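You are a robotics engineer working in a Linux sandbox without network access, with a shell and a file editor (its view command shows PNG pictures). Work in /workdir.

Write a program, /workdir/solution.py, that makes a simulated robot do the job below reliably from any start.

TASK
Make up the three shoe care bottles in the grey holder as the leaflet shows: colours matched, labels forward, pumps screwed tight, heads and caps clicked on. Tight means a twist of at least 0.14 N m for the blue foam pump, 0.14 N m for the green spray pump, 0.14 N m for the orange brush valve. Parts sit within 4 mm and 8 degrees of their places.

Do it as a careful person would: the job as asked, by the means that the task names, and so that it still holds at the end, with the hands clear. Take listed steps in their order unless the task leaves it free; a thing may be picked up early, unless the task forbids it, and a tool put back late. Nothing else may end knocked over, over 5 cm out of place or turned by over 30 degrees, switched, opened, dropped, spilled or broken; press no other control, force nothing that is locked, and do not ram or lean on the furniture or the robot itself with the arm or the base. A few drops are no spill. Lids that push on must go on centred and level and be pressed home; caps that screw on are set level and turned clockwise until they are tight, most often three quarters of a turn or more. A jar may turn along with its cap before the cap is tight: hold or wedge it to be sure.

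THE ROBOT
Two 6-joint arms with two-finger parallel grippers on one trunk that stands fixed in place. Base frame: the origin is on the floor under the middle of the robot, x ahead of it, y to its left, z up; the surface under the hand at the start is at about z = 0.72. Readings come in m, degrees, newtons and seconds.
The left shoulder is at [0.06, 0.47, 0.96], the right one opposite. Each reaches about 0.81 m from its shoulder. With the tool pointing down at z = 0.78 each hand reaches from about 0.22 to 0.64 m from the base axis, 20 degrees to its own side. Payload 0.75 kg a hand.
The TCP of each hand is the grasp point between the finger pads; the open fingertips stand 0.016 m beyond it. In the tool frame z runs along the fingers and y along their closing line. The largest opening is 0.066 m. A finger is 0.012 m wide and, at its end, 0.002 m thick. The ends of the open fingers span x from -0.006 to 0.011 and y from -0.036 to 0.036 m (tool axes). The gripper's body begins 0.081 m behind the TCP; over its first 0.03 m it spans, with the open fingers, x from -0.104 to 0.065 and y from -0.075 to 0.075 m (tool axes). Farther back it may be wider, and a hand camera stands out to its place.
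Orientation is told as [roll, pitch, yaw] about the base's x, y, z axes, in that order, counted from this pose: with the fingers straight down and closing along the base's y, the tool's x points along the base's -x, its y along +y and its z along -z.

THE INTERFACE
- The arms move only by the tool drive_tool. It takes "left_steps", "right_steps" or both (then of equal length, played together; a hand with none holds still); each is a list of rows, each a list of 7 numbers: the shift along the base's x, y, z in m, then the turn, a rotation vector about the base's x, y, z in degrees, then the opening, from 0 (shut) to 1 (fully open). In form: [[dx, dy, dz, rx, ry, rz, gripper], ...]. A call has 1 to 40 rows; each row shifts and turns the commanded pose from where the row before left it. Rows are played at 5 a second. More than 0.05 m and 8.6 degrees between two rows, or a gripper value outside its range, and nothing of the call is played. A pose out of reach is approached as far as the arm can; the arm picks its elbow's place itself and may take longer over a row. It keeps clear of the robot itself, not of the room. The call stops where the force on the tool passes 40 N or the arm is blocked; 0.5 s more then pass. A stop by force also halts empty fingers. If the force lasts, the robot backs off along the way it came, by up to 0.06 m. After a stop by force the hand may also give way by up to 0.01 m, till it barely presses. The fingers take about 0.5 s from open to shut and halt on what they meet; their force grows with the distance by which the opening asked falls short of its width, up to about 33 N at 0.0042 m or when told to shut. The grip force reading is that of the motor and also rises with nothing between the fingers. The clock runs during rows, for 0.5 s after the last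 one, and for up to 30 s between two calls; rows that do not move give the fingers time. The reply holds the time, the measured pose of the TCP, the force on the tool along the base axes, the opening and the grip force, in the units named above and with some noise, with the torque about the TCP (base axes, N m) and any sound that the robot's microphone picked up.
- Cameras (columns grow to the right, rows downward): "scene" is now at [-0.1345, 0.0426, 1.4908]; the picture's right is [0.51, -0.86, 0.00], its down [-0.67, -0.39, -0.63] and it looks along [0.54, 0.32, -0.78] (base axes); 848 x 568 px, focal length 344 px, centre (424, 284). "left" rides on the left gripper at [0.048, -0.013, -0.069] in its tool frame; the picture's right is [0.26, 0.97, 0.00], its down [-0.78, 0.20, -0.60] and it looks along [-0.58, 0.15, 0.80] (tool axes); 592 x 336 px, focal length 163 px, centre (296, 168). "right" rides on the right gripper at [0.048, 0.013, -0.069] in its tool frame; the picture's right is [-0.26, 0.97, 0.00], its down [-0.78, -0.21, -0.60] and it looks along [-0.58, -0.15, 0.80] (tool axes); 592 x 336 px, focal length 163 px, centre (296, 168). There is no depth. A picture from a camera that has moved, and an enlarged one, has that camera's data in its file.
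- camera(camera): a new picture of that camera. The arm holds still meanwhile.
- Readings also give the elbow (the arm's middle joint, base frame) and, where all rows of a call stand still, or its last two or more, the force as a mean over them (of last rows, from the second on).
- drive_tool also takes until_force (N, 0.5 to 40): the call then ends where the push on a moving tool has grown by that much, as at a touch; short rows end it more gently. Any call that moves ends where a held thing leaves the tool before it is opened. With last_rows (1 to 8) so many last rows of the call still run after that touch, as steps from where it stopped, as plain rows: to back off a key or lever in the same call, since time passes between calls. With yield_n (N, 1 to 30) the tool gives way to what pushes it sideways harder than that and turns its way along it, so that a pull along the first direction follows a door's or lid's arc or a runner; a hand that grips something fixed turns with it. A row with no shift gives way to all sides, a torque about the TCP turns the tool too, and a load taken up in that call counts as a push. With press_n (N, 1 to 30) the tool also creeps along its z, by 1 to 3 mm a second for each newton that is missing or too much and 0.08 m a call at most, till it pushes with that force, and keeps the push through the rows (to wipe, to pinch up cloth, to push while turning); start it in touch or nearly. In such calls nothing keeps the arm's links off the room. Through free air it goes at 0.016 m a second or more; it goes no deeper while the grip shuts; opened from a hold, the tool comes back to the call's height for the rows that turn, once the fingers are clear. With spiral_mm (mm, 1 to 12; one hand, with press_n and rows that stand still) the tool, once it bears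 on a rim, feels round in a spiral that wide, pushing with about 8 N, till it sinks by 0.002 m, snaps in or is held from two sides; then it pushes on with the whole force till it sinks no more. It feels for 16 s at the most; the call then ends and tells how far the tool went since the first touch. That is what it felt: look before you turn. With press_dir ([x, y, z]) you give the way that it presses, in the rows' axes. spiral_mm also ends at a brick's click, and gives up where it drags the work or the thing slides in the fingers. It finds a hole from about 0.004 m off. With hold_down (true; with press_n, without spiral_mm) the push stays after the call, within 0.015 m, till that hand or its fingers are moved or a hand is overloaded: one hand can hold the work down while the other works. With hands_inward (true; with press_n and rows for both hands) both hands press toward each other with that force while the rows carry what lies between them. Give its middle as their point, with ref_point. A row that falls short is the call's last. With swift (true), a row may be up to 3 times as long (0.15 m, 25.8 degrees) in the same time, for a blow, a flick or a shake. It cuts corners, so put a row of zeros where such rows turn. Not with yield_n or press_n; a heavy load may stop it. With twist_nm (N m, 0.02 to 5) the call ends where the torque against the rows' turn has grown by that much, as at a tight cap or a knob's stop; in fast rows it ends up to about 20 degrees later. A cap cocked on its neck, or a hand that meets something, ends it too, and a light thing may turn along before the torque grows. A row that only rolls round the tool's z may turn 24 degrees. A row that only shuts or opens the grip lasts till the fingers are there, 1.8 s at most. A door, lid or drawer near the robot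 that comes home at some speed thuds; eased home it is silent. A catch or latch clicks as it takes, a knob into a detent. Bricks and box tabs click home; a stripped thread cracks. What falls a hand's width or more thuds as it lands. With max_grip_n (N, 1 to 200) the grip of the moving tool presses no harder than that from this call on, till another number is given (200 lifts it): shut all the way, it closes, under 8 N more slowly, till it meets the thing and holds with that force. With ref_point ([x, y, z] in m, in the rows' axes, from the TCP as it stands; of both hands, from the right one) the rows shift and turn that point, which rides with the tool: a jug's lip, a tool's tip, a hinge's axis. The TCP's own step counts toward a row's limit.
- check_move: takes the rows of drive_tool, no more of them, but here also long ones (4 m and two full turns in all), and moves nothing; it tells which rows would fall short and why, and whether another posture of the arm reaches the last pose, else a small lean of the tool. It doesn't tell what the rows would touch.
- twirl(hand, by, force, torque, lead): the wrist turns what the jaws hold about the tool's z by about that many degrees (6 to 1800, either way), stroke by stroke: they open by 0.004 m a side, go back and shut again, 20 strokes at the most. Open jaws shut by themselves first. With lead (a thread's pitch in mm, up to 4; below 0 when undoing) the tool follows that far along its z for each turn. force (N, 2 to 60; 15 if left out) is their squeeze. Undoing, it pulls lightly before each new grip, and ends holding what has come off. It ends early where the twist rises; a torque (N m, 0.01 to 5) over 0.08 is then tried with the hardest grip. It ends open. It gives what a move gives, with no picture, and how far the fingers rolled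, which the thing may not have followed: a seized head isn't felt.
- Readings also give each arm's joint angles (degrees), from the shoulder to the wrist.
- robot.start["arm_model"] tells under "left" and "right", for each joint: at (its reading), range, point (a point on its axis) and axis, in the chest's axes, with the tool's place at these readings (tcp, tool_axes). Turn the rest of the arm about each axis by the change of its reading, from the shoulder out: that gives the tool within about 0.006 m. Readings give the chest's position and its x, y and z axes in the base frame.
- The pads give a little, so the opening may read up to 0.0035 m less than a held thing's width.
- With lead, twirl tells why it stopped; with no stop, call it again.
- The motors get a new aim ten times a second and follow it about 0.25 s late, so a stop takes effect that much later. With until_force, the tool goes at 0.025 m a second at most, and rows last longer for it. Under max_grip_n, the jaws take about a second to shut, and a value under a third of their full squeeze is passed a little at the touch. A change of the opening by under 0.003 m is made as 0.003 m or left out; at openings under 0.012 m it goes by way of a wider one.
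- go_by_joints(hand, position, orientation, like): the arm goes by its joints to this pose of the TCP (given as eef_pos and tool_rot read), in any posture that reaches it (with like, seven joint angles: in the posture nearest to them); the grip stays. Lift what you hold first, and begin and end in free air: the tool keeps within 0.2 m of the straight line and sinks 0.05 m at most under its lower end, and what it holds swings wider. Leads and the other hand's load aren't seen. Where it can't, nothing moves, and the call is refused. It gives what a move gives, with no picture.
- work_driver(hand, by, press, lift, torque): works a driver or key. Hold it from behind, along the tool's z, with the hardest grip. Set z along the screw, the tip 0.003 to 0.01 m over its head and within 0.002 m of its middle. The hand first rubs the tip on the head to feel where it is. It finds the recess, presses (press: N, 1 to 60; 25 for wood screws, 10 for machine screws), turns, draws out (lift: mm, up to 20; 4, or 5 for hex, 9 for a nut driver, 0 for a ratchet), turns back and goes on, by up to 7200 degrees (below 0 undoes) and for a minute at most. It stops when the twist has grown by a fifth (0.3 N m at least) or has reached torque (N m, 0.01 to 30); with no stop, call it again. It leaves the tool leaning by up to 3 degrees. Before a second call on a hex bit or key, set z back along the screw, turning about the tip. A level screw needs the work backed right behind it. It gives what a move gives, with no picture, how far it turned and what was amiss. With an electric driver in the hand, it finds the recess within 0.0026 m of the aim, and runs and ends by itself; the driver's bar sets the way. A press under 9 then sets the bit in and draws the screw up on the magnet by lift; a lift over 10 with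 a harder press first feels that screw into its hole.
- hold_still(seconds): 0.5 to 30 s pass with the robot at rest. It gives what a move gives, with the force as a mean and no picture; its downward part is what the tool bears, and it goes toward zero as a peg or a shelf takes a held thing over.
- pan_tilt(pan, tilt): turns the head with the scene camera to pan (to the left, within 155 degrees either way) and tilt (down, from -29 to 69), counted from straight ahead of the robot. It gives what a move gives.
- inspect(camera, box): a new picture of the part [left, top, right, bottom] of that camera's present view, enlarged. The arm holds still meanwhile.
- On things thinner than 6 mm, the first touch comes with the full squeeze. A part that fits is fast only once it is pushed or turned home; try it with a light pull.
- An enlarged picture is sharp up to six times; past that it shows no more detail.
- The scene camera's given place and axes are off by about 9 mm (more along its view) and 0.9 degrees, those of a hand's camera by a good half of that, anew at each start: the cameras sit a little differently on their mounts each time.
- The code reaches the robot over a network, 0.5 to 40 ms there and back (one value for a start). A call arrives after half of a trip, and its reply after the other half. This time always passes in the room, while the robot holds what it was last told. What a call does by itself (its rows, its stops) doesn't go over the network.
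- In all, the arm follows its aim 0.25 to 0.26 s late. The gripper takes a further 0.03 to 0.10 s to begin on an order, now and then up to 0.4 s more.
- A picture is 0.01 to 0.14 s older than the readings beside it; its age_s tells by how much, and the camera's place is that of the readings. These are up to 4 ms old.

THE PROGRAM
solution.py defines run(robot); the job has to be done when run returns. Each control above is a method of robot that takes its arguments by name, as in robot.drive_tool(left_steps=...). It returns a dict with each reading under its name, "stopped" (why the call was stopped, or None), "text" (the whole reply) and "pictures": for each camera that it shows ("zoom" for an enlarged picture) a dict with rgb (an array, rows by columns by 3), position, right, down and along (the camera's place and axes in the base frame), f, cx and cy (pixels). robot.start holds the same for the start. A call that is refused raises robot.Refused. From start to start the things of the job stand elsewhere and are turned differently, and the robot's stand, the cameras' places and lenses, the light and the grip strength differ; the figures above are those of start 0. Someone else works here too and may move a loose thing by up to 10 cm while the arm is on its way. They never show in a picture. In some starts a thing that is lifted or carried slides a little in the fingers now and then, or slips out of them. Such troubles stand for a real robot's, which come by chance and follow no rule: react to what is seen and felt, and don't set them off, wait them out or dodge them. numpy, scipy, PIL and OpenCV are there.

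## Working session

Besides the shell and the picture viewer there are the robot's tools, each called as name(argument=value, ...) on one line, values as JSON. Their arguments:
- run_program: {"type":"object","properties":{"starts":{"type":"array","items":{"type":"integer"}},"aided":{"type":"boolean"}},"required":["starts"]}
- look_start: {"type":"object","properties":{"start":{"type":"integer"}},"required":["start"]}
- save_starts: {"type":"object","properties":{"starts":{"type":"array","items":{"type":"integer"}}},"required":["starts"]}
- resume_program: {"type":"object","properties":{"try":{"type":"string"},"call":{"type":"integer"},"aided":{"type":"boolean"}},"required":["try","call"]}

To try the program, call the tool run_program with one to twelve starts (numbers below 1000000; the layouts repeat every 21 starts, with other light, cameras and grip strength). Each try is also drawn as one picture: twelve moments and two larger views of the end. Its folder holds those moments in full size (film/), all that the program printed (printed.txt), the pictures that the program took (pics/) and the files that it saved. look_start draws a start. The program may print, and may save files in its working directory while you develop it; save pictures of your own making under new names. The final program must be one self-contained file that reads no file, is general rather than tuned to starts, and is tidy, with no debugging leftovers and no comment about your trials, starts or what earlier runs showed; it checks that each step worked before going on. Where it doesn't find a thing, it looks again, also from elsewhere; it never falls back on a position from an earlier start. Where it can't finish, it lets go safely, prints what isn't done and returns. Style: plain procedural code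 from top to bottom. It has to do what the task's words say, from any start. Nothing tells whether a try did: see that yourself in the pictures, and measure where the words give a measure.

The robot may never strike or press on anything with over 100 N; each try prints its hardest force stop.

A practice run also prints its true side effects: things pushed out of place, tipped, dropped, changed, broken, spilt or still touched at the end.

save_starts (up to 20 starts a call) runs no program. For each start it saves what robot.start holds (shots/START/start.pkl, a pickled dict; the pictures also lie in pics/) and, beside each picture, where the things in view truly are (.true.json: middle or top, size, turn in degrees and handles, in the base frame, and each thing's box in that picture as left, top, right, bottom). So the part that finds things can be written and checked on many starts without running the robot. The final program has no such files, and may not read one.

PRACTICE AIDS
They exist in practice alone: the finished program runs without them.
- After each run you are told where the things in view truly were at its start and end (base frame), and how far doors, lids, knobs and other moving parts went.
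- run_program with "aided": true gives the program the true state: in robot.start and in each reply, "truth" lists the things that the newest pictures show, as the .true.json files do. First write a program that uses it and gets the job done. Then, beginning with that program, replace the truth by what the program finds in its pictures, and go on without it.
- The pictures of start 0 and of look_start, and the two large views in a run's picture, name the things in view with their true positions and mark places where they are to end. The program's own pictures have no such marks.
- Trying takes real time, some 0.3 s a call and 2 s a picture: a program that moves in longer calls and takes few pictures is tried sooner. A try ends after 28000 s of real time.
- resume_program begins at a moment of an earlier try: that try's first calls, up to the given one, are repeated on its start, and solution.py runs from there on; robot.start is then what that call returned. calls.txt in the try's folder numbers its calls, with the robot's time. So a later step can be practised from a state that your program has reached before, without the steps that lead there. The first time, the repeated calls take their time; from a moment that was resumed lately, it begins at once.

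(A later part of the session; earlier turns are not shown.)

```bash
cd /workdir && sed -n 1,270p src/f_plan.py
```

```text
# ---------------------------------------------------------------- clearance

PAD = np.array([3.2, 0, 12]) * MM
FAR = 20 * MM
GAP = 3.5 * MM
BACK_OFF = 0.065

# What else stands at the bench, in the holder's axes (mm): cloth, tray, tin, tub, the dryer with its
# handle and plug, and the things along the walls.
BENCH = [((54, -104, 0), (300, 152, 3.5)), ((-160, 276, 0), (34, 474, 23)), ((152, -250, 0), (232, -170, 27)),
         ((105, 190, 0), (280, 315, 64)), ((55, -800, 10), (420, -303, 330)), ((85, -800, 320), (420, -290, 600)),
         ((22, -334, 57), (55, -321, 71)), ((22, -334, 189), (55, -321, 203)), ((108, -303, 0), (160, -282, 45)),
         ((55, 345, 0), (240, 490, 45)), ((260, -290, 0), (500, 520, 240)), ((-200, 490, 0), (500, 800, 110))]
BENCH_DRUMS = [(102, -180, (0, 26, 38)), (22, -327.3, (57, 203, 6.5))]


def bench(holder):
    bodies = [thing("bench", pose=holder.pose, solids=[block(low, high)]) for low, high in BENCH]
    return bodies + [thing("bench", pose=holder.pose @ frame((x * MM, y * MM, 0)), solids=[drum(*size)])
                     for x, y, size in BENCH_DRUMS]


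def skin(solids, spacing):
    """Points spread over the faces of some solids, and twice as closely along their edges."""
    points = []
    for piece in solids:
        hull = ConvexHull(piece.points)
        for triangle, normal, others in zip(piece.points[hull.simplices], hull.equations[:, :3], hull.neighbors):
            count = int(4 * np.linalg.norm(np.ptp(triangle, axis=0)) / spacing) + 1
            shares = np.array([(i, j, count - i - j) for i in range(count + 1) for j in range(count + 1 - i)])
            on_edge = np.any((shares == 0) & (hull.equations[others, :3] @ normal < 0.9), axis=1)
            points.append(np.c_[shares / count @ triangle, np.where(np.any(shares == count, axis=1), 0, 2 - on_edge)])
    points = np.vstack(points)
    points = points[np.argsort(points[:, 3], kind="stable")]
    cells = np.round(points[:, :3] / spacing * np.where(points[:, 3:] < 2, 2, 1))
    return points[np.unique(np.c_[cells, points[:, 3] < 2], axis=0, return_index=True)[1], :3]


def hand_skin(side):
    """Points on a shut hand, how each moves as it opens, and the margin that each is to keep."""
    end, knuckle, *rest = hand_shape(side, 0)[2:]
    finger = np.vstack([end.points, skin([end], 7 * MM), skin([knuckle], 11 * MM)])
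    rest = np.vstack([skin(rest[:3], 15 * MM), skin(rest[3:4], 11 * MM), skin(rest[4:], 25 * MM)])
    points = np.vstack([finger, finger * (1, -1, 1), rest])
    slide = np.outer(np.repeat([0.5, -0.5, 0], [len(finger), len(finger), len(rest)]), (0, 1, 0))
    return Record(points=points, slide=slide, margins=np.interp(points[:, 2], (-0.15, -0.07, 0.016), (4 * MM, 2.5 * MM, 0.3 * MM)))


def obstacles(cell, *but):
    return [body for body in placed(cell) + cell.bench if body not in but]


def clearance(points, bodies, margins=0.0, floor=TABLE_Z):
    """For each set of points, how far it keeps from the table and the bodies, up to FAR."""
    flat = points.reshape(-1, 3)
    least = flat[:, 2] - floor
    reach = FAR + np.max(margins)
    if len(flat):
        columns = flat.T.copy()
        low, high = columns.min(1), columns.max(1)
    for body in bodies if len(flat) else []:
        extent = carry(body.pose, hull_points(body))
        start, end = extent.min(0) - reach, extent.max(0) + reach
        if np.any(start > high) or np.any(end < low):
            continue
        near = np.flatnonzero((columns[2] < end[2]) & (columns[1] > start[1]) & (columns[1] < end[1]))
        near = near[(columns[0, near] > start[0]) & (columns[0, near] < end[0])]
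        local = carry(inverse(body.pose), flat[near])
        for piece in body.solids:
            least[near] = np.minimum(least[near], (piece.planes[:, :3] @ local.T + piece.planes[:, 3:]).max(0))
    return np.minimum((least.reshape(points.shape[:-1]) - margins).min(-1), FAR)


def hand_clearance(arm, tools, openings, bodies, floor=TABLE_Z, caution=1.0):
    openings, hand = np.broadcast_to(openings, len(tools)), arm.skin
    return np.concatenate([clearance(carry(tools[k:k + 100], hand.points + openings[k:k + 100, None, None] * hand.slide),
                                     bodies, caution * hand.margins, floor) for k in range(0, len(tools) or 1, 100)])


def snag(part, shifts, bodies):
    """How far the shifts would drive a part into the bodies, beyond what it touches already."""
    points = carry(part.pose, part.skin)
    depths = np.zeros(len(shifts))
    for body in bodies:
        rooms = clearance(points + np.vstack([np.zeros(3), shifts])[:, None], [body], floor=0)
        depths = np.maximum(depths, min(rooms[0], 0) - rooms[1:])
    return depths


def posture_room(arm, q):
    """How far the joints are from their stops, and the hand's cameras from the forearm (an angle)."""
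    chain = links(arm, q)
    cameras = carry(chain.tool, np.array([(-111, 0, -130), (-74, 0, -145), (66, 0, -95)]) * MM) - chain.places[..., 3:4, :]
    return np.minimum(joint_room(q), angle_between(cameras, -chain.axes[..., 3:4, :]).min(-1) - 22 * DEG)


# ---------------------------------------------------------------- choosing grips
# A hold is the tool's pose in a part's own axes. A part that cannot go straight to its seat is
# put down at a free spot on the table and taken afresh from there.

SEAT_HEIGHT = dict(bottle=5.7 * MM, pump=89 * MM, head=28.3 * MM, cap=18.3 * MM)
PARENT = dict(pump="bottle", head="pump", cap="pump")
RISE = dict(bottle=0.05, pump=0.09, head=0.03, cap=0.045)
RELAY_COST = 2.5

# Where the pads may take a part: height on its axis and width (mm), cost, and whether it can be fitted so.
GRIP_PLACES = dict(bottle=[(56, 42, 0, True), (72, 42, 0.6, True)],
                   pump=[(9.5, 35.2, 0, True), (-10, 12.8, 1.5, False), (-32, 4.4, 3, False)],
                   head=[(9, 20.6, 0, True)], cap=[(26, 34.4, 0, True)])

# Where it may be pinched in a tight place: range of heights and width (mm), the angle by which the
# closing line is turned towards the axis, how much more or less that may be, and the room (mm) forfeited.
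PINCH_PLACES = dict(bottle=[(92, 98, 23.4, 0, 3, 0)], head=[(5, 15, 20.6, 0, 25, 0)], cap=[(14, 36, 34.4, 0, 25, 0)],
                    pump=[(3, 15, 35.2, 0, 15, 0), (-12, -5, 12.8, 0, 15, 0.5), (-58, -25, 4.4, 0, 15, 1),
                          (13, 13, 26, 90, 10, 1.2), (31, 37, 6, 0, 15, 1.5)])


def part_named(cell, kind, colour):
    return next(part for part in cell.parts if (part.kind, part.colour) == (kind, colour))


def parent_of(cell, part):
    return part_named(cell, PARENT[part.kind], part.colour) if part.kind in PARENT else cell.holder


def seat_of(cell, part, above=0.0):
    """Where a part is to end, or a height above that."""
    parent = parent_of(cell, part)
    base = parent.pose if parent.fitted or parent is cell.holder else seat_of(cell, parent)
    across = 0.075 * (1 - COLOURS.index(part.colour)) if part.kind == "bottle" else 0
    return base @ frame((0, across, SEAT_HEIGHT[part.kind] + above))


def fixtures(cell):
    return [body for body in obstacles(cell) if body.fitted or not body.colour]


def stacks_to_come(cell, part):
    """Stand-ins for what will be in the holder by the time that this part is fitted."""
    kinds = KINDS[:KINDS.index(part.kind) + 1]
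    return [Record(pose=seat_of(cell, other), solids=other.solids) for other in cell.parts
            if other.kind in kinds and other is not part and not other.fitted]


def grips_of(part, arm):
    """The usual holds on a part, by grip and by the headings round it that are alike."""
    faces, turns = (range(0, 360, 90), [0]) if part.kind == "bottle" else ([0], range(0, 360, 15))
    rows = [(height * MM, width * MM, cost + 0.8 * (lean < 0), fits, lean * DEG, face * DEG)
            for height, width, cost, fits in GRIP_PLACES[part.kind] for lean in range(-140, 141, 10) for face in faces]
    height, width, cost, fits, lean, face = map(np.array, zip(*rows))
    holds = tool_pose(np.outer(height, UP)[:, None], face[:, None] + np.array(turns) * DEG, lean[:, None]) @ frame(-PAD)
    keep = hand_clearance(arm, holds[:, 0], width + 2 * GAP, [thing(part.kind, part.colour, frame())], -1) > 1.5 * MM
    return Record(holds=holds[keep], width=width[keep], cost=cost[keep], fits=fits[keep])


def gripped(part, in_hand):
    """A part's pose in the hand, once the closing fingers have centred it and turned it square."""
    axis, height = in_hand[:3, 2], carry(inverse(in_hand), PAD)[2]
    lengthwise = abs(axis[1]) > 0.7
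    centre = carry(in_hand, UP * (13 * MM if lengthwise else height))
    square = swing(axis, axis * ((0, 1, 0) if lengthwise else (1, 0, 1)))
    if part.kind == "bottle" and height < 87 * MM:
        face = square @ in_hand[:3, np.abs(in_hand[1, :2]).argmin()]
        square = swing(face, face * (1, 0, 1)) @ square
    return motion(np.r_[0, -centre[1], 0, turn_vector(square)], centre) @ in_hand


def hold_costs(arm, grips, pose, rise, bodies=None, wanted=True):
    """What it costs to come in, take a part at this pose and lift it (or the reverse), by grip and heading.

    Without bodies only the arm's reach counts.
    """
    tools = pose @ grips.holds
    q = joints_to_reach(arm, np.stack([tools, tools @ frame((0, 0, -BACK_OFF)), shifted(tools, rise * UP)]))
    room = np.where(np.abs(q - q[0]).max((0, -1)) < 40 * DEG, posture_room(arm, q).min(0), -1)
    slope = np.abs(tools[..., 2, 1])
    costs = 1.5 * np.exp(-room.clip(0) / (6 * DEG)) + 0.8 * (1 + tools[..., 2, 2]) + 3 * slope ** 2 + grips.cost[:, None]
    alive = np.nonzero((room > 2.5 * DEG) & (tools[..., 2, 2] < 0.1) & (slope < 0.75) & np.reshape(wanted, (-1, 1)))
    least = np.full(len(alive[0]), FAR)
    for back, lift in ((0, 0), (1, 0), (0.25, 0), (0.6, 0), (0, 0.3), (0, 1)) if bodies is not None else ():
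        moved = shifted(tools[alive] @ frame((0, 0, -back * BACK_OFF)), lift * rise * UP)
        openings = grips.width[alive[0]] + (0 if lift else 2 * GAP)
        least = np.minimum(least, hand_clearance(arm, moved, openings, bodies, TABLE_Z - 1.5 * MM) - 3 * MM * back)
        alive, least = tuple(index[least > 0] for index in alive), least[least > 0]
    result = np.full(costs.shape, np.inf)
    result[alive] = costs[alive] + 2.5 * np.exp(-least / (2.5 * MM))
    return result


def lift_for(part, bodies):
    """How far a part has to be lifted to come free; 0 if something is over it."""
    heights = np.arange(1, 11) * 0.01
    free = (clearance(carry(part.pose, part.skin) + np.outer(heights, UP)[:, None], bodies) > 0) & (heights > 0.035)
    count = free.argmax() + 1 if free.any() else 4
    return heights[count - 1] if snag(part, np.outer(heights[:count], UP), bodies).max() < 3 * MM else 0


def pick_costs(cell, part, bodies):
    """The costs of the usual holds on a part where it lies; holds like those that failed cost more."""
    lift = lift_for(part, bodies)
    costs = np.array([hold_costs(arm, part.grips, part.pose, lift, bodies, lift > 0) for arm in cell.arms])
    return costs + 2.0 * likeness(part.pose @ part.grips.holds, part.failed)


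def likeness(tools, others):
    """For each tool pose, roughly how many of the others are like it."""
    return sum(np.exp(-np.sum(((tools - other)[..., :3, :] * (3, 3, 3, 70)) ** 2, axis=(-1, -2))) for other in others)


def best_hold(cell, grips, start, end, pose):
    """The plan with the cheapest arm and grip that serve at both ends, given the hold costs there."""
    total = start.min(2) + end.min(2)
    arm, grip = np.unravel_index(total.argmin(), total.shape)
    return Record(cost=total[arm, grip], arm=cell.arms[arm], hold=grips.holds[grip, start[arm, grip].argmin()],
                  width=grips.width[grip], way=-UP, lift=None, final=False,
                  pose=pose, tool=pose @ grips.holds[grip, end[arm, grip].argmin()])


def free_spots(cell, part, bodies):
    """Poses on the open table in which a part could be put down, by spot and turn, and a cost for each."""
    spots = carry(cell.holder.pose, np.mgrid[-0.175:0:0.025, -0.46:0.25:0.025, 0:1].reshape(3, -1).T)
    if part.kind == "pump" or part.pose[2, 2] < -0.7:
        axes = about(2, np.arange(0, 360, 30) * DEG) @ about(1, np.pi / 2)
    else:
        axes = about(2, np.arange(0, 360, 15 if part.kind == "bottle" else 360) * DEG)
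    centre = part.solids[0].middle
    poses = frame(spots[:, None] + ((centre - hull_points(part)) @ axes[0, 2]).max() * UP - axes @ centre, axes)
    room = clearance(spots[:, None] + np.vstack([ring(0.008, 0.04, 16), ring(0.008, 0.02, 8)]), bodies, floor=0)[:, None]
    tail = carry(poses, np.outer((0.6, 1), UP) * hull_points(part)[:, 2].min())
    clear = (room > -8 * MM) & (clearance(tail, bodies, floor=0) > 12 * MM)
    return poses, np.where(clear, 1 - room / FAR, np.inf)


def plan_relay(cell, part, grips, start, end, bodies, best):
    """A plan, if there is a better one than the best so far, that takes a part to a free spot.

    start has the costs of the grips where the part lies, end those of its usual grips at its seat.
    """
    poses, costs = free_spots(cell, part, bodies)
    spots = poses[:, 0, :3, 3]
    distances = np.array([np.linalg.norm(spots[:, :2] - arm.shoulder[:2], axis=1) for arm in cell.arms])
    strain = (np.maximum(distances - 0.48, 0) / 0.1) ** 2 + (np.maximum(0.27 - distances, 0) / 0.04) ** 2
    merit = costs.min(1) + 0.5 * np.linalg.norm(spots - core(part), axis=1)
    merit += sum((strain + np.minimum(each.min((1, 2)), 50)[:, None]).min(0) for each in (start, end))
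    options = []
    for _ in range(6):
        spot = merit.argmin()
        merit[np.linalg.norm(spots - spots[spot], axis=1) < 0.06] = np.inf
        options += [(poses[spot, k], costs[spot, k]) for k in np.flatnonzero(np.isfinite(costs[spot]))]

    def by_way_of(pose, cost, around):
        down, up = (np.array([hold_costs(arm, these, pose, 0.04, around, np.isfinite(each).any(1))
                              for arm, each in zip(cell.arms, other_end)]) for these, other_end in ((grips, start), (part.grips, end)))
        plan = best_hold(cell, grips, start, down, pose)
        plan.cost += cost + RELAY_COST + min(best_hold(cell, part.grips, up, end, pose).cost, 20)
        return plan

    bounds = [by_way_of(*option, None).cost for option in options]
    for tried, k in enumerate(np.argsort(bounds)[:24]):
        if bounds[k] + 0.7 < best.cost and (tried < 8 or best.cost > 20):
            best = min(best, by_way_of(*options[k], bodies), key=lambda plan: plan.cost)
    return best


def seat_costs(cell, part, bodies):
    return np.array([hold_costs(arm, part.grips, seat_of(cell, part), RISE[part.kind], bodies, part.grips.fits) for arm in cell.arms])
```

```bash
cd /workdir && sed -n 270,510p src/f_plan.py
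```

```text
def plan_move(cell, part, bodies, due, keep_clear):
    """How to take a part by a usual grip, to its seat if it is due and else to a free spot."""
    start, best = pick_costs(cell, part, bodies), Record(cost=np.inf)
    if not np.isfinite(start).any():
        return best
    to_come = stacks_to_come(cell, part)
    end = seat_costs(cell, part, bodies if due else fixtures(cell) + to_come)
    if due:
        best = best_hold(cell, part.grips, start, end, seat_of(cell, part))
        best.final = True
        if best.cost < RELAY_COST + start.min() + end.min() + 1.5 or not np.isfinite(end).any():
            return best
    return plan_relay(cell, part, part.grips, start, end, obstacles(cell, part) + to_come + keep_clear, best)


def pinches(place, genes):
    """The holds, openings and ways out that rows of numbers from 0 to 1 stand for, and a toll for odd ones."""
    low, high, width, across, most_skew, forfeit = place
    spread = 2 * genes.T - 1
    height, skew, lean = low + genes[:, 0] * (high - low), spread[1] * most_skew, spread[2] * (45 if across else 180)
    pads = PAD + np.c_[2.7 * spread[3], 0 * skew, 2.3 * spread[4]] * MM
    holds = frame(np.outer(height * MM, UP), about(2, spread[5] * 2 * np.pi) @ about(0, (across + skew) * DEG))
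    holds = holds @ tool_pose(12.5 * MM * UP * bool(across), np.pi * (spread[9] > 0), lean * DEG) @ frame(-pads)
    ways = unit(np.c_[spread[6], 0.4 * spread[7], -np.ones(len(genes))])
    toll = forfeit + 0.6 * spread[1] ** 2 + 0.25 * (spread[3] ** 2 + spread[4] ** 2) + 0.2 * (spread[6] ** 2 + spread[7] ** 2)
    return holds, (width / np.cos(skew * DEG) + 3 + 12 * genes[:, 8]) * MM, ways, toll * MM


def pinch_merits(arm, part, place, genes, bodies, to_beat):
    """How much room each pinch has on its way in and out, less its tolls."""
    holds, openings, ways, toll = pinches(place, genes)
    tools = part.pose @ holds
    outs = np.einsum("nij,nj->ni", tools[:, :3, :3], ways)
    q = joints_to_reach(arm, np.stack([tools, shifted(tools, outs * BACK_OFF)]))
    reach = np.where(np.abs(q[1] - q[0]).max(1) < 40 * DEG, posture_room(arm, q).min(0), -1)
    room = np.where((reach > 1.5 * DEG) & (outs[:, 2] > 0.2) & (tools[:, 2, 2] < 0.1), 7 * MM, -1.0)
    toll = toll + 2 * MM * np.exp(-reach.clip(0) / (2 * DEG)) + 1.5 * MM * likeness(tools, part.failed)
    for back in (0, 0.065, 0.015, 0.03, 0.006, 0.046):
        k = np.flatnonzero(room - toll > to_beat)
        moved = shifted(tools[k], outs[k] * back)
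        room[k] = np.minimum(room[k], hand_clearance(arm, moved, openings[k], bodies, TABLE_Z - 3 * MM, 0.15) - 0.03 * back)
        if back < 0.04:
            room[k] = np.minimum(room[k], 2 * hand_clearance(arm, moved, openings[k], [part], 0, 0) - 2 * MM)
    k = np.flatnonzero(room - toll > to_beat)
    depths = snag(part, np.vstack([outs[k] * back for back in (0.015, 0.035, 0.065)]), bodies).reshape(3, -1).max(0)
    return room - toll - np.bincount(k, 2 * np.maximum(depths - 0.7 * MM, 0), len(room))


def best_pinch(cell, part, bodies):
    """Breeds pinches, for each arm and each place on a part, and returns the one with the most room."""
    best = Record(merit=-1.0)
    near = [body for body in bodies if np.linalg.norm(np.clip(core(part), *np.percentile(
        carry(body.pose, hull_points(body)), (0, 100), axis=0)) - core(part)) < 0.3]
    for place, arm in itertools.product(PINCH_PLACES[part.kind], cell.arms):
        if best.merit > (6 - place[5]) * MM:
            continue
        genes = cell.random.uniform(size=(5000, 10))
        merits = pinch_merits(arm, part, place, genes, near, -0.02)
        for scale in 0.24 * 0.86 ** np.arange(18):
            order = np.argsort(-merits)[:25]
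            if merits[order[0]] < max(best.merit, -0.004) - 0.08 * scale:
                break
            young = np.repeat(genes[order], 12, axis=0)
            young = np.clip(young + cell.random.normal(size=young.shape) * scale * (1, 1, 0.17, 1, 1, 0.13, 1, 1, 1, 0.3), 0, 1)
            genes = np.vstack([genes[order], young])
            merits = np.r_[merits[order], pinch_merits(arm, part, place, young, near, max(merits[order[-1]], -0.02))]
        if merits.max() > best.merit:
            holds, _, ways, _ = pinches(place, genes[merits.argmax(), None])
            best = Record(merit=merits.max(), arm=arm, hold=holds[0], way=ways[0], width=place[2] * MM)
    return best


def plan_set_down(cell, part, arm, in_hand, width, keep_clear=()):
    """How to take a part, held like this, to a free spot."""
    holds = frame(axes=about(2, np.arange(0, 360, 360 if part.kind == "bottle" else 15) * DEG)) @ inverse(in_hand)
    grips = Record(holds=holds[None], width=np.array([width]), cost=np.zeros(1))
    start = np.array([np.full((1, len(holds)), 0 if each is arm else np.inf) for each in cell.arms])
    to_come = stacks_to_come(cell, part)
    end = seat_costs(cell, part, fixtures(cell) + to_come)
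    return plan_relay(cell, part, grips, start, end, obstacles(cell, part) + to_come + list(keep_clear), Record(cost=np.inf))


def plan_pinch(cell, part, pinch, keep_clear):
    """How to draw a part out of a tight place by a pinch, and take it to a free spot."""
    plan = plan_set_down(cell, part, pinch.arm, gripped(part, inverse(pinch.hold)), pinch.width, keep_clear)
    plan.hold, plan.way, plan.lift = pinch.hold, pinch.way, (part.pose @ pinch.hold)[:3, :3] @ pinch.way * BACK_OFF
    return plan


def swept_hands(part, plan):
    """The hand at the places where a plan needs room, as bodies."""
    solids = hand_shape(plan.arm.side, plan.width + 2 * GAP, 4)
    tools = [part.pose @ plan.hold @ frame(plan.way * back) for back in (0, 0.03, BACK_OFF)]
    tools += [plan.tool @ frame((0, 0, -back)) for back in (0, 0.03, BACK_OFF)] if getattr(plan, "final", False) else []
    lifted = [Record(pose=shifted(part.pose, height * UP), solids=part.solids) for height in (0.01, 0.025)]
    return [Record(pose=tool, solids=solids) for tool in tools] + lifted


def plan_for(cell, part, due, waiting=(), keep_clear=()):
    """The next move towards taking a part, as a plan: its own, or that of a loose part in its way. None if there is none."""
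    bodies, fixed, keep_clear = obstacles(cell, part), fixtures(cell), list(keep_clear)
    plan = plan_move(cell, part, bodies, due, keep_clear)
    plan.part = part
    if plan.cost < 12:
        return plan

    def clear_for(wish):
        swept = swept_hands(part, wish)
        rooms = {other: clearance(carry(other.pose, other.skin)[None], swept, floor=0)[0]
                 for other in bodies if other not in fixed and other not in waiting}
        for other in sorted(rooms, key=rooms.get) if len(waiting) < 2 else []:
            move = rooms[other] < 2 * MM and plan_for(cell, other, False, [*waiting, part], keep_clear + swept)
            if move:
                return move

    wish = plan_move(cell, part, fixed, due, keep_clear)
    move = wish.cost < min(plan.cost - 2, 20) and clear_for(wish)
    if move or plan.cost < 20:
        return move or plan
    pinch, wish = best_pinch(cell, part, bodies), None
    if pinch.merit < 4 * MM:
        wish = best_pinch(cell, part, fixed)
        move = wish.merit > pinch.merit + 1 * MM and clear_for(wish)
    log("PINCH", part.name, round(pinch.merit / MM, 1), wish and round(wish.merit / MM, 1))  #DBG
    if not move and pinch.merit > -3 * MM:
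        plan = min(plan, plan_pinch(cell, part, pinch, keep_clear), key=lambda each: each.cost)
        plan.part = part
    return move or (plan if np.isfinite(plan.cost) else None)


def hemmed_in(cell, part):
    """Whether a part lies over the holder, or would be hard to take once the holder fills."""
    to_come = stacks_to_come(cell, part)
    room = clearance(carry(part.pose, part.skin)[None], to_come, 0.1, 0)[0] + 0.1
    if room < 8 * MM or room > 0.11:
        return room < 8 * MM
    now, later = (pick_costs(cell, part, fixtures(cell) + more).min() for more in ([], to_come))
    return later > now + 1.5 or (later > 4 and room < 0.07)


def next_move(cell):
    """The plan for the next move: parts that the bottles would hem in first, then the leaflet's steps in order."""
    loose = [part for part in cell.parts if not part.fitted]
    due = [part for part in loose if part.kind == loose[0].kind]
    early = [part for part in loose if part not in due and part.troubles < 4 and hemmed_in(cell, part)]
    for part in early + sorted(due, key=lambda part: part.troubles):
        plan = plan_for(cell, part, part in due)
        if plan:
            return plan
    raise Trouble("there is no way to take the " + due[0].name)


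# ---------------------------------------------------------------- choosing paths

def raised(arm, q, angle):
    """The joints with the hand lifted from the shoulder, and still pointing the same way."""
    tool, stiff = links(arm, q).tool, q - angle * (np.arange(6) == 1)
    lifted = joints_for(arm, frame(links(arm, stiff).places[3] + tool[:3, 2] * HAND_LENGTH, tool[:3, :3]))
    return np.clip(lifted, JOINT_LOW, JOINT_HIGH) if np.abs(lifted - q).max() < 50 * DEG else stiff


def through(arm, nodes, fine):
    """Joint angles along straight lines through the nodes: close enough to check, or spaced as rows."""
    nodes = np.array(nodes)
    marks = np.r_[0, np.cumsum(np.abs(np.diff(nodes, axis=0) * (1, 1.4, 1, 0.45, 0.6, 0.3)).max(1) + 1e-6)]
    pace = (2.4 if arm.load is not None else 3.4) * DEG
    shares = np.linspace(0, 1, int(marks[-1] / DEG) + 2) if fine else eased(int(marks[-1] / pace) + 3)
    path = np.array([np.interp(shares * marks[-1], marks, joint) for joint in nodes.T]).T
    if arm.load is not None and arm.load.kind == "bottle" and arm.load.pose[2, 2] > 0.9:
        path[:-1] = keep_upright(arm, path[:-1])
    return path


def keep_upright(arm, path):
    """The path with the hand turned about the wrist so that its load stands plumb."""
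    tools = true_tool(arm, path)
    tilts = Rotation.from_rotvec(np.cross((tools @ arm.in_hand)[:, :3, 2], UP)).as_matrix()
    return joints_to_reach(arm, frame(carry(tools, (0, 0, -HAND_LENGTH)), tilts @ tools[:, :3, :3]) @ frame((0, 0, HAND_LENGTH)))


def path_rooms(arm, path, opening, bodies):
    """The clearance of hand, load and forearm at each point of a path, and how far the hand has come there."""
    chain, tools = links(arm, path + arm.state[ZEROS]), true_tool(arm, path)
    forearm = np.linspace(chain.places[:, 2], chain.places[:, 3], 8, axis=1)
    rooms = np.minimum(hand_clearance(arm, tools, opening, bodies), clearance(forearm, bodies, 0.04))
    if arm.load is not None:
        rooms = np.minimum(rooms, clearance(carry(tools @ arm.in_hand, arm.load.skin), bodies))
    steps = np.linalg.norm(np.diff(tools[:, :3, 3], axis=0), axis=1) + 0.1 * np.abs(np.diff(path, axis=0)).max(1)
    return rooms, np.r_[0, np.cumsum(steps)]


def ways_out(arm, q, opening, bodies):
    """Short lists of nodes that lead from q into the open, the roomiest first."""
    tool, ways = links(arm, q).tool, []
    sideways = about(2, np.arange(8) * np.pi / 4)[:, :, 0]
    for direction in [-tool[:3, 2], UP, *sideways, *unit(sideways + UP)]:
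        for length in (0.03, 0.08):
            node = joints_for(arm, shifted(tool, direction * length))
            if np.abs(node - q).max() < 40 * DEG and posture_room(arm, node) > 0:
                rooms, gone = path_rooms(arm, through(arm, [q, node], True), opening, bodies)
                ways.append((rooms[-1] + 3 * min(rooms.min() - rooms[0], 0) + 0.002 * direction[2], node))
    ways.sort(key=lambda way: -way[0])
    return [[node, raised(arm, node, angle * DEG)] for _, node in ways[:3] for angle in (8, 22)]


def plan_path(cell, arm, goal, opening, persist=True):
    """A clear path of joint angles to the goal, which keeps a held bottle upright. None if there is none."""
    other = other_arm(cell, arm)
    bodies = obstacles(cell, arm.load) + [hand_body(other, 20)] + limb_bodies(other)
    angles = (19, 30) if any(part.pose is None for part in cell.parts) else (0, 5, 11, 19, 30)
    pairs = sorted(itertools.product(angles, repeat=2), key=lambda pair: max(pair) + sum(pair))

    def routes():
        for first, last in pairs:
            yield [raised(arm, arm.q, first * DEG), raised(arm, goal, last * DEG)]
        if persist:
            outs, ins = ([[raised(arm, q, 15 * DEG)]] + ways_out(arm, q, opening, bodies) for q in (arm.q, goal))
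            for between in ([], [rest_joints(arm)]):
                yield from (out + between + back[::-1] for out in outs for back in ins)

    best, best_merit = None, -2 * MM
    for route in routes():
        path, fine = (through(arm, [arm.q, *route, goal], each) for each in (False, True))
        posture = posture_room(arm, fine)
        if np.abs(np.diff(np.vstack([arm.q, path]), axis=0)).max() > 25 * DEG or posture.min() < min(posture[0], posture[-1], 0) - DEG:
            continue
        rooms, gone = path_rooms(arm, fine, opening, bodies)
        wanted = np.minimum(0.9 * FAR, np.minimum(rooms[0] + 0.15 * gone, rooms[-1] + 0.15 * (gone[-1] - gone))) - 1 * MM
        if np.all(rooms >= wanted):
            return path
        merit = (rooms - np.minimum(wanted, 3 * MM)).min() + 0.05 * (rooms - wanted).min()
        best, best_merit = (path, merit) if merit > best_merit else (best, best_merit)
    return best if persist else None


def rest_joints(arm):
    return joints_for(arm, tool_pose((0.28, 0.5 * arm.side, 1.03)))
```

```bash
cd /workdir && cat src/g_move.py src/i_job.py src/debug.py 2>/dev/null || cat debug.py
```

```text
# ---------------------------------------------------------------- getting about and surveying

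def travel(cell, arm, goal, opening=None, alone=True):
    """Takes an arm to joint angles by a clear path; alone, it first sends the other arm out of its way."""
    if alone and np.abs(other_arm(cell, arm).q - rest_joints(other_arm(cell, arm))).max() > 6 * DEG:
        retire(cell, other_arm(cell, arm))
    opening = arm.opening if opening is None else opening
    for _ in range(3):
        miss = twist_between(links(arm, arm.q).tool, links(arm, goal).tool)
        if np.linalg.norm(miss[:3]) < 12 * MM and np.linalg.norm(miss[3:]) < 4 * DEG and opening == arm.opening:
            return
        path = plan_path(cell, arm, goal, arm.width if arm.load is not None else opening)
        if path is None:
            raise Trouble("no clear path")
        arm.opening = opening
        stopped = follow(cell, arm, path)
        if stopped and stopped != FELL_SHORT:
            raise Trouble(stopped)
    raise Trouble(FELL_SHORT)


def retire(cell, arm):
    travel(cell, arm, rest_joints(arm), alone=False)


def bench_views(cell):
    """Enlarged views from the head of all the places where parts may be."""
    return [take_view(cell, None, carry(cell.holder.pose, corners((x, y, 0.035), (0.11, 0.16, 0.035))))
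            for x in (-0.14, 0.06) for y in (0.26, -0.02, -0.3)]


def viewpoint(cell, points, normals):
    """The arm and joint angles, well above everything, from which a hand's camera sees most of the points."""
    options, bodies = [], obstacles(cell)
    for arm in cell.arms:
        draw, count = cell.random.uniform, 3000
        places = points[cell.random.integers(len(points), size=count)] * (1, 1, 0) + draw((-0.2, -0.2, 0.87), (0.15, 0.2, 0.95), (count, 3))
        tools = tool_pose(places, draw(-np.pi, np.pi, count), draw(0, 50 * DEG, count), draw(-np.pi, np.pi, count))
        q = joints_to_reach(arm, tools)
        cameras = tools @ true_mount(arm)
        local = carry(inverse(cameras), points)
        sights = cameras[:, None, :3, 3] - points
        framed = np.all(np.abs(local[..., :2]) * arm.lens.f < 0.42 * arm.lens.size * local[..., 2:], axis=-1)
        worth = framed * np.clip(np.sum(sights * normals, -1) / np.sum(sights ** 2, -1) - 1, 0, 1.5)
        toll = 0.03 * np.abs(q - arm.q).max(1) + 0.1 * (np.abs(arm.q - rest_joints(arm)).max() < 6 * DEG)
        order = np.argsort(-worth.sum(1) * (1 - toll) * (posture_room(arm, q) > 6 * DEG))[:60]
        order = order[(posture_room(arm, q[order]) > 6 * DEG) & (hand_clearance(arm, tools[order], FULL_OPENING, bodies, 0.825) > 0.9 * FAR)]
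        for k in order[:20]:
            lens = Record(**{**vars(arm.lens), "pose": cameras[k], "screens": [finger_body(tools[k], FULL_OPENING)]})
            options.append((worth[k] @ clear_sight(lens, points, bodies) * (1 - toll[k]), arm, q[k]))
    if not options:
        raise Trouble("no place to look from")
    return max(options, key=lambda option: option[0])[1:]


def look_from_above(cell, points, normals):
    """Views of the points from a hand, brought to a good place for it."""
    arm, goal = viewpoint(cell, points, normals)
    travel(cell, arm, goal, FULL_OPENING)
    views = [take_view(cell, arm)]
    seen = clear_sight(views[0], points, obstacles(cell))
    if seen.any():
        views.append(take_view(cell, arm, np.vstack([corners(point, 0.03) for point in points[seen]])))
    return views if refine(cell, views) else []


def calibrate_arm(cell, arm):
    """Measures where the hand and its camera truly are, from views of the bench."""
    y = arm.side * np.clip(arm.side * cell.holder.pose[1, 3] + 0.12, 0.1, 0.4)
    poses = [tool_pose((0.33, y, 0.97), -0.3 * arm.side, 0.1), tool_pose((0.38, y - 0.06 * arm.side, 0.93), -0.9 * arm.side, 0.4),
             tool_pose((0.3, y, 0.93), 0.3 * arm.side, 0.2), tool_pose((0.36, y + 0.08 * arm.side, 0.95), -0.6 * arm.side, 0.3)]
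    mounted, fitted = False, 0
    for pose in poses:
        travel(cell, arm, joints_to_reach(arm, pose), FULL_OPENING)
        view = take_view(cell, arm)
        if not mounted:
            mounted = calibrate_mount(arm, view)
            view.pose = arm.tool @ true_mount(arm)
        fitted += mounted and refine(cell, [view])
        if fitted == 2:
            return
    raise Trouble(f"the {arm.name} hand's camera could not be calibrated")


def search_for(cell, parts, views):
    """Looks for the parts in the views, then with the hands wherever the table has not been seen."""
    table = carry(cell.holder.pose, np.mgrid[-0.21:0.14:0.02, -0.44:0.28:0.02, 0.012:1].reshape(3, -1).T)
    table = table[clearance(table[:, None], [cell.holder, cell.rack] + cell.bench, floor=0) > 5 * MM]
    unseen = table
    for attempt in range(12):
        for part in parts:
            if part.pose is None:
                find(cell, part, views, fallen=part.upset or attempt > 5)
        if all(part.pose is not None for part in parts):
            return
        for view in views:
            unseen = unseen[~clear_sight(view, unseen, obstacles(cell)) | (np.linalg.norm(unseen - view.pose[:3, 3], axis=1) > (0.35 if view.arm else 2))]
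        unseen = unseen if len(unseen) > 2 else table
        views = look_from_above(cell, unseen, UP)
    raise Trouble("not found: " + ", ".join(part.name for part in parts if part.pose is None))


def read_labels(cell, views):
    """Turns each bottle's pose so that its -x face is the labelled one, looking round them as needed."""
    counts = {bottle: np.zeros((4, 2)) for bottle in cell.parts if bottle.kind == "bottle" and not bottle.labelled}
    for _ in range(8):
        points, normals = [], []
        for bottle in list(counts):
            counts[bottle] += sum(label_evidence(bottle, view, obstacles(cell, bottle)) for view in views)
            seen, white = counts[bottle].T
            labelled, bare = (white >= 6) & (white > 0.6 * seen), (seen >= 10) & (white < 0.15 * seen)
            log("label", bottle.name, counts[bottle].astype(int).tolist())  #DBG
            if labelled.sum() == 1 or bare.sum() == 3:
                face = labelled.argmax() if labelled.sum() == 1 else bare.argmin()
                bottle.pose, bottle.labelled = bottle.pose @ frame(axes=about(2, face * np.pi / 2)), True
                del counts[bottle]
                continue
            for face in bottle.pose @ frame(axes=about(2, np.flatnonzero(~bare | bare.all()) * np.pi / 2)):
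                points += list(carry(face, np.array([(-22, -8, 25), (-22, 8, 25), (-22, 0, 70)]) * MM))
                normals += [-face[:3, 0]] * 3
        if not counts:
            return
        views = look_from_above(cell, np.array(points), np.array(normals))
    raise Trouble("the labels could not be made out")


def survey(cell):
    """Finds the holder and the parts, and calibrates the cameras and arms against them."""
    for arm in cell.arms:
        goal = rest_joints(arm)
        follow(cell, arm, arm.q + np.outer(eased(int(np.abs(goal - arm.q).max() / (3.5 * DEG)) + 3), goal - arm.q))
    for pan in (6, 18, -8):
        cell.robot.pan_tilt(pan=pan, tilt=52)
        picture = cell.robot.camera(camera="scene")["pictures"]["scene"]
        cell.lens = lens_of(picture)
        if find_holder(cell, view_from(cell, None, picture)):
            views = bench_views(cell)
            if calibrate_scene(cell, views):
                break
    else:
        raise Trouble("the holder was not found")
    cell.bench = bench(cell.holder)
    for part in sorted(cell.parts, key=lambda part: ("bottle", "cap", "pump", "head").index(part.kind)):
        find(cell, part, views)
    refine(cell, views)
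    for arm in cell.arms[::-1]:
        calibrate_arm(cell, arm)
    search_for(cell, cell.parts, views)
    read_labels(cell, views)


def make_cell(robot):
    robot = Spy(robot)  #DBG
    arms = [make_arm(robot.start, "left", 1), make_arm(robot.start, "right", -1)]
    parts = [thing(kind, colour) for kind in KINDS for colour in COLOURS]
    for arm in arms:
        arm.skin = hand_skin(arm.side)
    for part in parts:
        part.grips, part.skin = grips_of(part, arms[0]), skin(part.solids, 5 * MM)
        part.failed, part.troubles, part.labelled, part.upset, part.on_thread = [], 0, False, False, False
    cell = Record(robot=robot, arms=arms, holder=thing("holder"), rack=thing("rack"), bench=[], parts=parts,
                  snapped=False, random=np.random.default_rng(0))
    take_readings(cell, robot.start)
    return cell


# ---------------------------------------------------------------- the job

def set_aside(cell, arm):
    """Puts what a hand still holds down at a free spot."""
    plan = plan_set_down(cell, arm.load, arm, arm.in_hand, arm.width + 1.5 * MM)
    if not np.isfinite(plan.cost):
        raise Trouble(f"there is no place for the {arm.load.name}")
    put_down(cell, plan)


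def retire_both(cell):
    """Takes both arms out of the way, the higher hand first unless the other is in its way."""
    first, second = sorted(cell.arms, key=lambda arm: -arm.tool[2, 3])
    if plan_path(cell, first, rest_joints(first), first.opening, persist=False) is None:
        first, second = second, first
    retire(cell, first)
    retire(cell, second)


def front_label_shows(cell, bottle, views):
    """False if the views show the front of a bottle in the holder to be bare."""
    seen, white = sum(label_evidence(bottle, view, obstacles(cell, bottle)) for view in views)[0]
    log("front label", bottle.name, seen, white)  #DBG
    return seen < 8 or white > 0.3 * seen


def take_stock(cell):
    """Frees the hands and looks the bench over; finds anew whatever is not where it was."""
    for arm in cell.arms:
        if arm.load is not None:
            set_aside(cell, arm)
    retire_both(cell)
    for part in cell.parts:
        part.pose = seat_of(cell, part) if part.fitted else part.pose
    views = bench_views(cell)
    if not refine(cell, views):
        raise Trouble("the bench could not be made out")
    for part in cell.parts:
        if part.pose is None or (part.expected > 20 and part.share < 0.3):
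            print(f"Looking for the {part.name} again.")
            part.pose, part.fitted, part.on_thread, part.labelled = None, False, False, False
        elif part.kind == "bottle" and part.fitted and not front_label_shows(cell, part, views):
            part.fitted = part.labelled = False
    search_for(cell, cell.parts, views)
    read_labels(cell, views)
    compare(cell, "stock")  #DBG


def make_move(cell):
    """Screws on the pump that waits for it, or else moves the next part."""
    pump = next((part for part in cell.parts if part.on_thread and not part.fitted), None)
    plan = None if pump else next_move(cell)
    part = pump or plan.part
    try:
        if pump:
            screw_tight(cell, pump)
            pump.fitted = True
        else:
            log("PLAN", part.name, plan.arm.name, "cost %.1f" % plan.cost, "final" if plan.final else "relay", "pinch" * (plan.lift is not None), "w", plan.width / MM, "lean", round(np.arccos(-(part.pose @ plan.hold)[2, 2]) / DEG), round(np.arccos(-plan.tool[2, 2]) / DEG), "t", cell.reply["time"])  #DBG
            take(cell, plan)
            (fit_part if plan.final else put_down)(cell, plan)
    except Trouble:
        part.troubles += 1
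        raise


def work(cell):
    """Makes move after move, taking stock in between, till all is done or nothing helps."""
    setbacks = 0
    for _ in range(70):
        try:
            take_stock(cell)
            checkpoint(cell, "stock")  #DBG
            if all(part.fitted for part in cell.parts):
                return
            make_move(cell)
            setbacks = 0
        except Trouble as trouble:
            print(f"Setback: {trouble}.")
            log("TROUBLE", trouble)  #DBG
            setbacks += 1
            if setbacks > 7:
                return


def wind_up(cell):
    """Lowers what is still held till it stands, lets go, and takes the arms away."""
    for arm in cell.arms:
        if arm.load is not None:
            drop = carry(arm.load.pose, arm.load.skin)[:, 2].min() - TABLE_Z
            move_straight(cell, arm, shifted(arm.tool, -(drop + 2 * MM) * UP), free=False, until_force=12)
            let_go(cell, arm)
    retire_both(cell)


def run(robot):
    cell = make_cell(robot)
    for stage in ((survey, work), (wind_up,)):
        try:
            for step in stage:
                step(cell)
        except (Trouble, robot.Refused) as trouble:
            print(f"Stopped: {trouble}.")
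    undone = [part.name for part in cell.parts if not part.fitted]
    print("Not done: " + ", ".join(undone) + "." if undone else "All three bottles are made up.")
    log("END", undone, cell.reply["time"])  #DBG
import pickle, time as _time
np.set_printoptions(precision=2, suppress=True, linewidth=170, formatter={'float': lambda v: '%g' % round(v, 2)})
_LOG = []
def log(*a):
    if not _LOG: _LOG.append(open('log.txt', 'w', buffering=1))
    print(*a, file=_LOG[0])
def tw(t): return np.r_[t[:3] / MM, t[3:] / DEG].round(1)
KNOWN = ('time:', 'chest ', 'head pan') + tuple(a + '_' + b for a in ('left', 'right') for b in ('eef_pos', 'tool_rot', 'ft_force', 'wrist_torque', 'width', 'grasp_force', 'joint angles', 'elbow', 'mean force')) + ('left joints allow', 'right joints allow')
def trace(cell, arm, what, n, options):
    r = cell.reply
    extra = [l for l in r['text'].splitlines() if not l.startswith(KNOWN + ('stopped in', 'stops so far')) and l.strip()]
    log(f"  #{cell.robot.n} {r['time']:6.1f} {arm.name[0]} {n:2d}", (arm.tool[:3, 3] / MM).round(1), 'w%.1f' % (arm.width / MM), 'g', r[arm.name + '_grasp_force'], 'F', arm.force, 'T', arm.torque, options or '', r['stopped'] or '', *extra)
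class Spy:
    def __init__(self, robot, n=0): self.robot, self.n, self.start, self.Refused, self.moves = robot, n, robot.start, robot.Refused, []
    def __getattr__(self, name):
        def call(**k):
            r = getattr(self.robot, name)(**k); self.n += 1
            if name == 'drive_tool':
                with open('moves.pkl', 'ab') as f: pickle.dump((self.n, k, {a: b for a, b in r.items() if a not in ('truth', 'pictures')}), f)
            return r
        return call
import sys, types
_m = types.ModuleType('recmod'); _m.Record = Record; Record.__module__ = 'recmod'; sys.modules['recmod'] = _m
def checkpoint(cell, name=''):
    spy = cell.robot; cell.robot = None
    pickle.dump(cell, open(f'cp{spy.n}.pkl', 'wb')); cell.robot = spy; log('CHECKPOINT', spy.n, name)
def restore(robot, run, n):
    cell = pickle.load(open(f'/workdir/runs/{run}/cp{n}.pkl', 'rb')); cell.robot = Spy(robot, n); return cell
def overlay(view, bodies, others=[], k=1, reach=1.5):
    im = cv2.resize(view.rgb, None, fx=k, fy=k, interpolation=cv2.INTER_CUBIC)[..., ::-1].copy()
    e = edge_residuals(view, bodies, others, reach)
    for p, m, s in zip(e.pixels, e.miss, e.scale):
        col = (255, 0, 255) if np.isnan(m) else (0, 255, 255) if abs(m) < max(1.25, .8 * s) else (0, 0, 255)
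        x, y = np.round((p + .5) * k - .5).astype(int); im[max(y, 0):y + 2, max(x, 0):x + 2] = col
    return im
def grid(ims, cols, path='/workdir/v/a.png'):
    h = max(i.shape[0] for i in ims); w = max(i.shape[1] for i in ims); o = []
    for i in ims:
        c = np.zeros((h, w, 3), 'uint8'); c[:i.shape[0], :i.shape[1]] = i; o.append(c)
    while len(o) % cols: o.append(np.zeros_like(o[0]))
    cv2.imwrite(path, np.vstack([np.hstack(o[i:i + cols]) for i in range(0, len(o), cols)]))
def short(b): return (b.colour[0] if b.colour else '') + b.kind[0].upper() + ('o' if b.kind == 'holder' else '')
def note_fit(cell, views, shown, result, hands, head, movers):
    cell.fits = getattr(cell, 'fits', 0) + 1
    big = [f"{short(m.members[0])}{tw(m.twist)}" for m in movers if np.abs(tw(m.twist)).max() > 0.7]
    log(f"FIT {cell.fits}", *[f"{a.name[0]}{tw(h.twist)}" for a, h in hands.items()], 's%s' % tw(head.twist) if head.members else '', ' '.join(f"{short(b)}:{int(a)}/{int(n)}" for b, a, n in zip(shown, result.agreed, result.expected) if n > 0), *big)
    if getattr(cell, 'draw', True): grid([overlay(v, shown) for v in views], 2 if len(views) < 5 else 3, f'fit{cell.fits:03d}.jpg')
def note_guess(cell, part, own, result, k):
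    log('  guess', part.name, 'view', k, (core(part) / MM).round(0), part.pose[:3, 2], 'own %.2f' % own.share[0], 'all %d/%d' % (result.agreed[0], result.expected[0]))
def true_things(cell):
    truth = cell.robot.camera(camera='scene').get('truth') or []; out = {}
    for t in truth:
        n = t['name']; c = [k for k in COLOURS if k in n]
        kind = 'bottle' if 'bottle' in n else 'cap' if 'cap' in n else 'head' if ('head' in n or 'button' in n) else 'pump' if ('pump' in n or 'valve' in n) else None
        if c and kind and 'size' in t and not (kind == 'bottle' and t['size'][2] > 0.11): out[c[0] + ' ' + kind] = t
        if n == 'yellow tray': out['H'] = np.array([t['centre'][0] + .063, t['centre'][1] - .375, .72])
    return out
def compare(cell, tag='', only=None):
    if 'truth' not in cell.robot.start: return {}
    T = true_things(cell)
    if 'H' in T: cell.H = T['H']
    if not hasattr(cell, 'H'): return T
    out = []
    for p in only or cell.parts:
        t = T.get(p.name)
        if t and p.pose is not None:
            h = hull_points(p); mid = carry(inverse(cell.holder.pose) @ p.pose, (h.max(0) + h.min(0)) / 2)
            e = f"{short(p)}{((mid - (np.array(t['centre']) - cell.H)) / MM).round(1)}"
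            if p.kind == 'bottle': e += 'y%.0f' % (wrap(heading((inverse(cell.holder.pose) @ p.pose)[:3, 0]) - (t['yaw'] + 90) * DEG) / DEG)
            if only: e += f" true{((np.array(t['centre']) - cell.H) / MM).round(1)} yaw{t['yaw']} tilt{t['tilt']} mine tilt%.1f" % (np.arccos(p.pose[2, 2]) / DEG)
            out.append(e)
    log('TRUTH', tag, *out); return T
def snap(cell, name, arm=None, points=None):
    v = take_view(cell, arm, points); cv2.imwrite(name + '.jpg', v.rgb[..., ::-1]); return v
```

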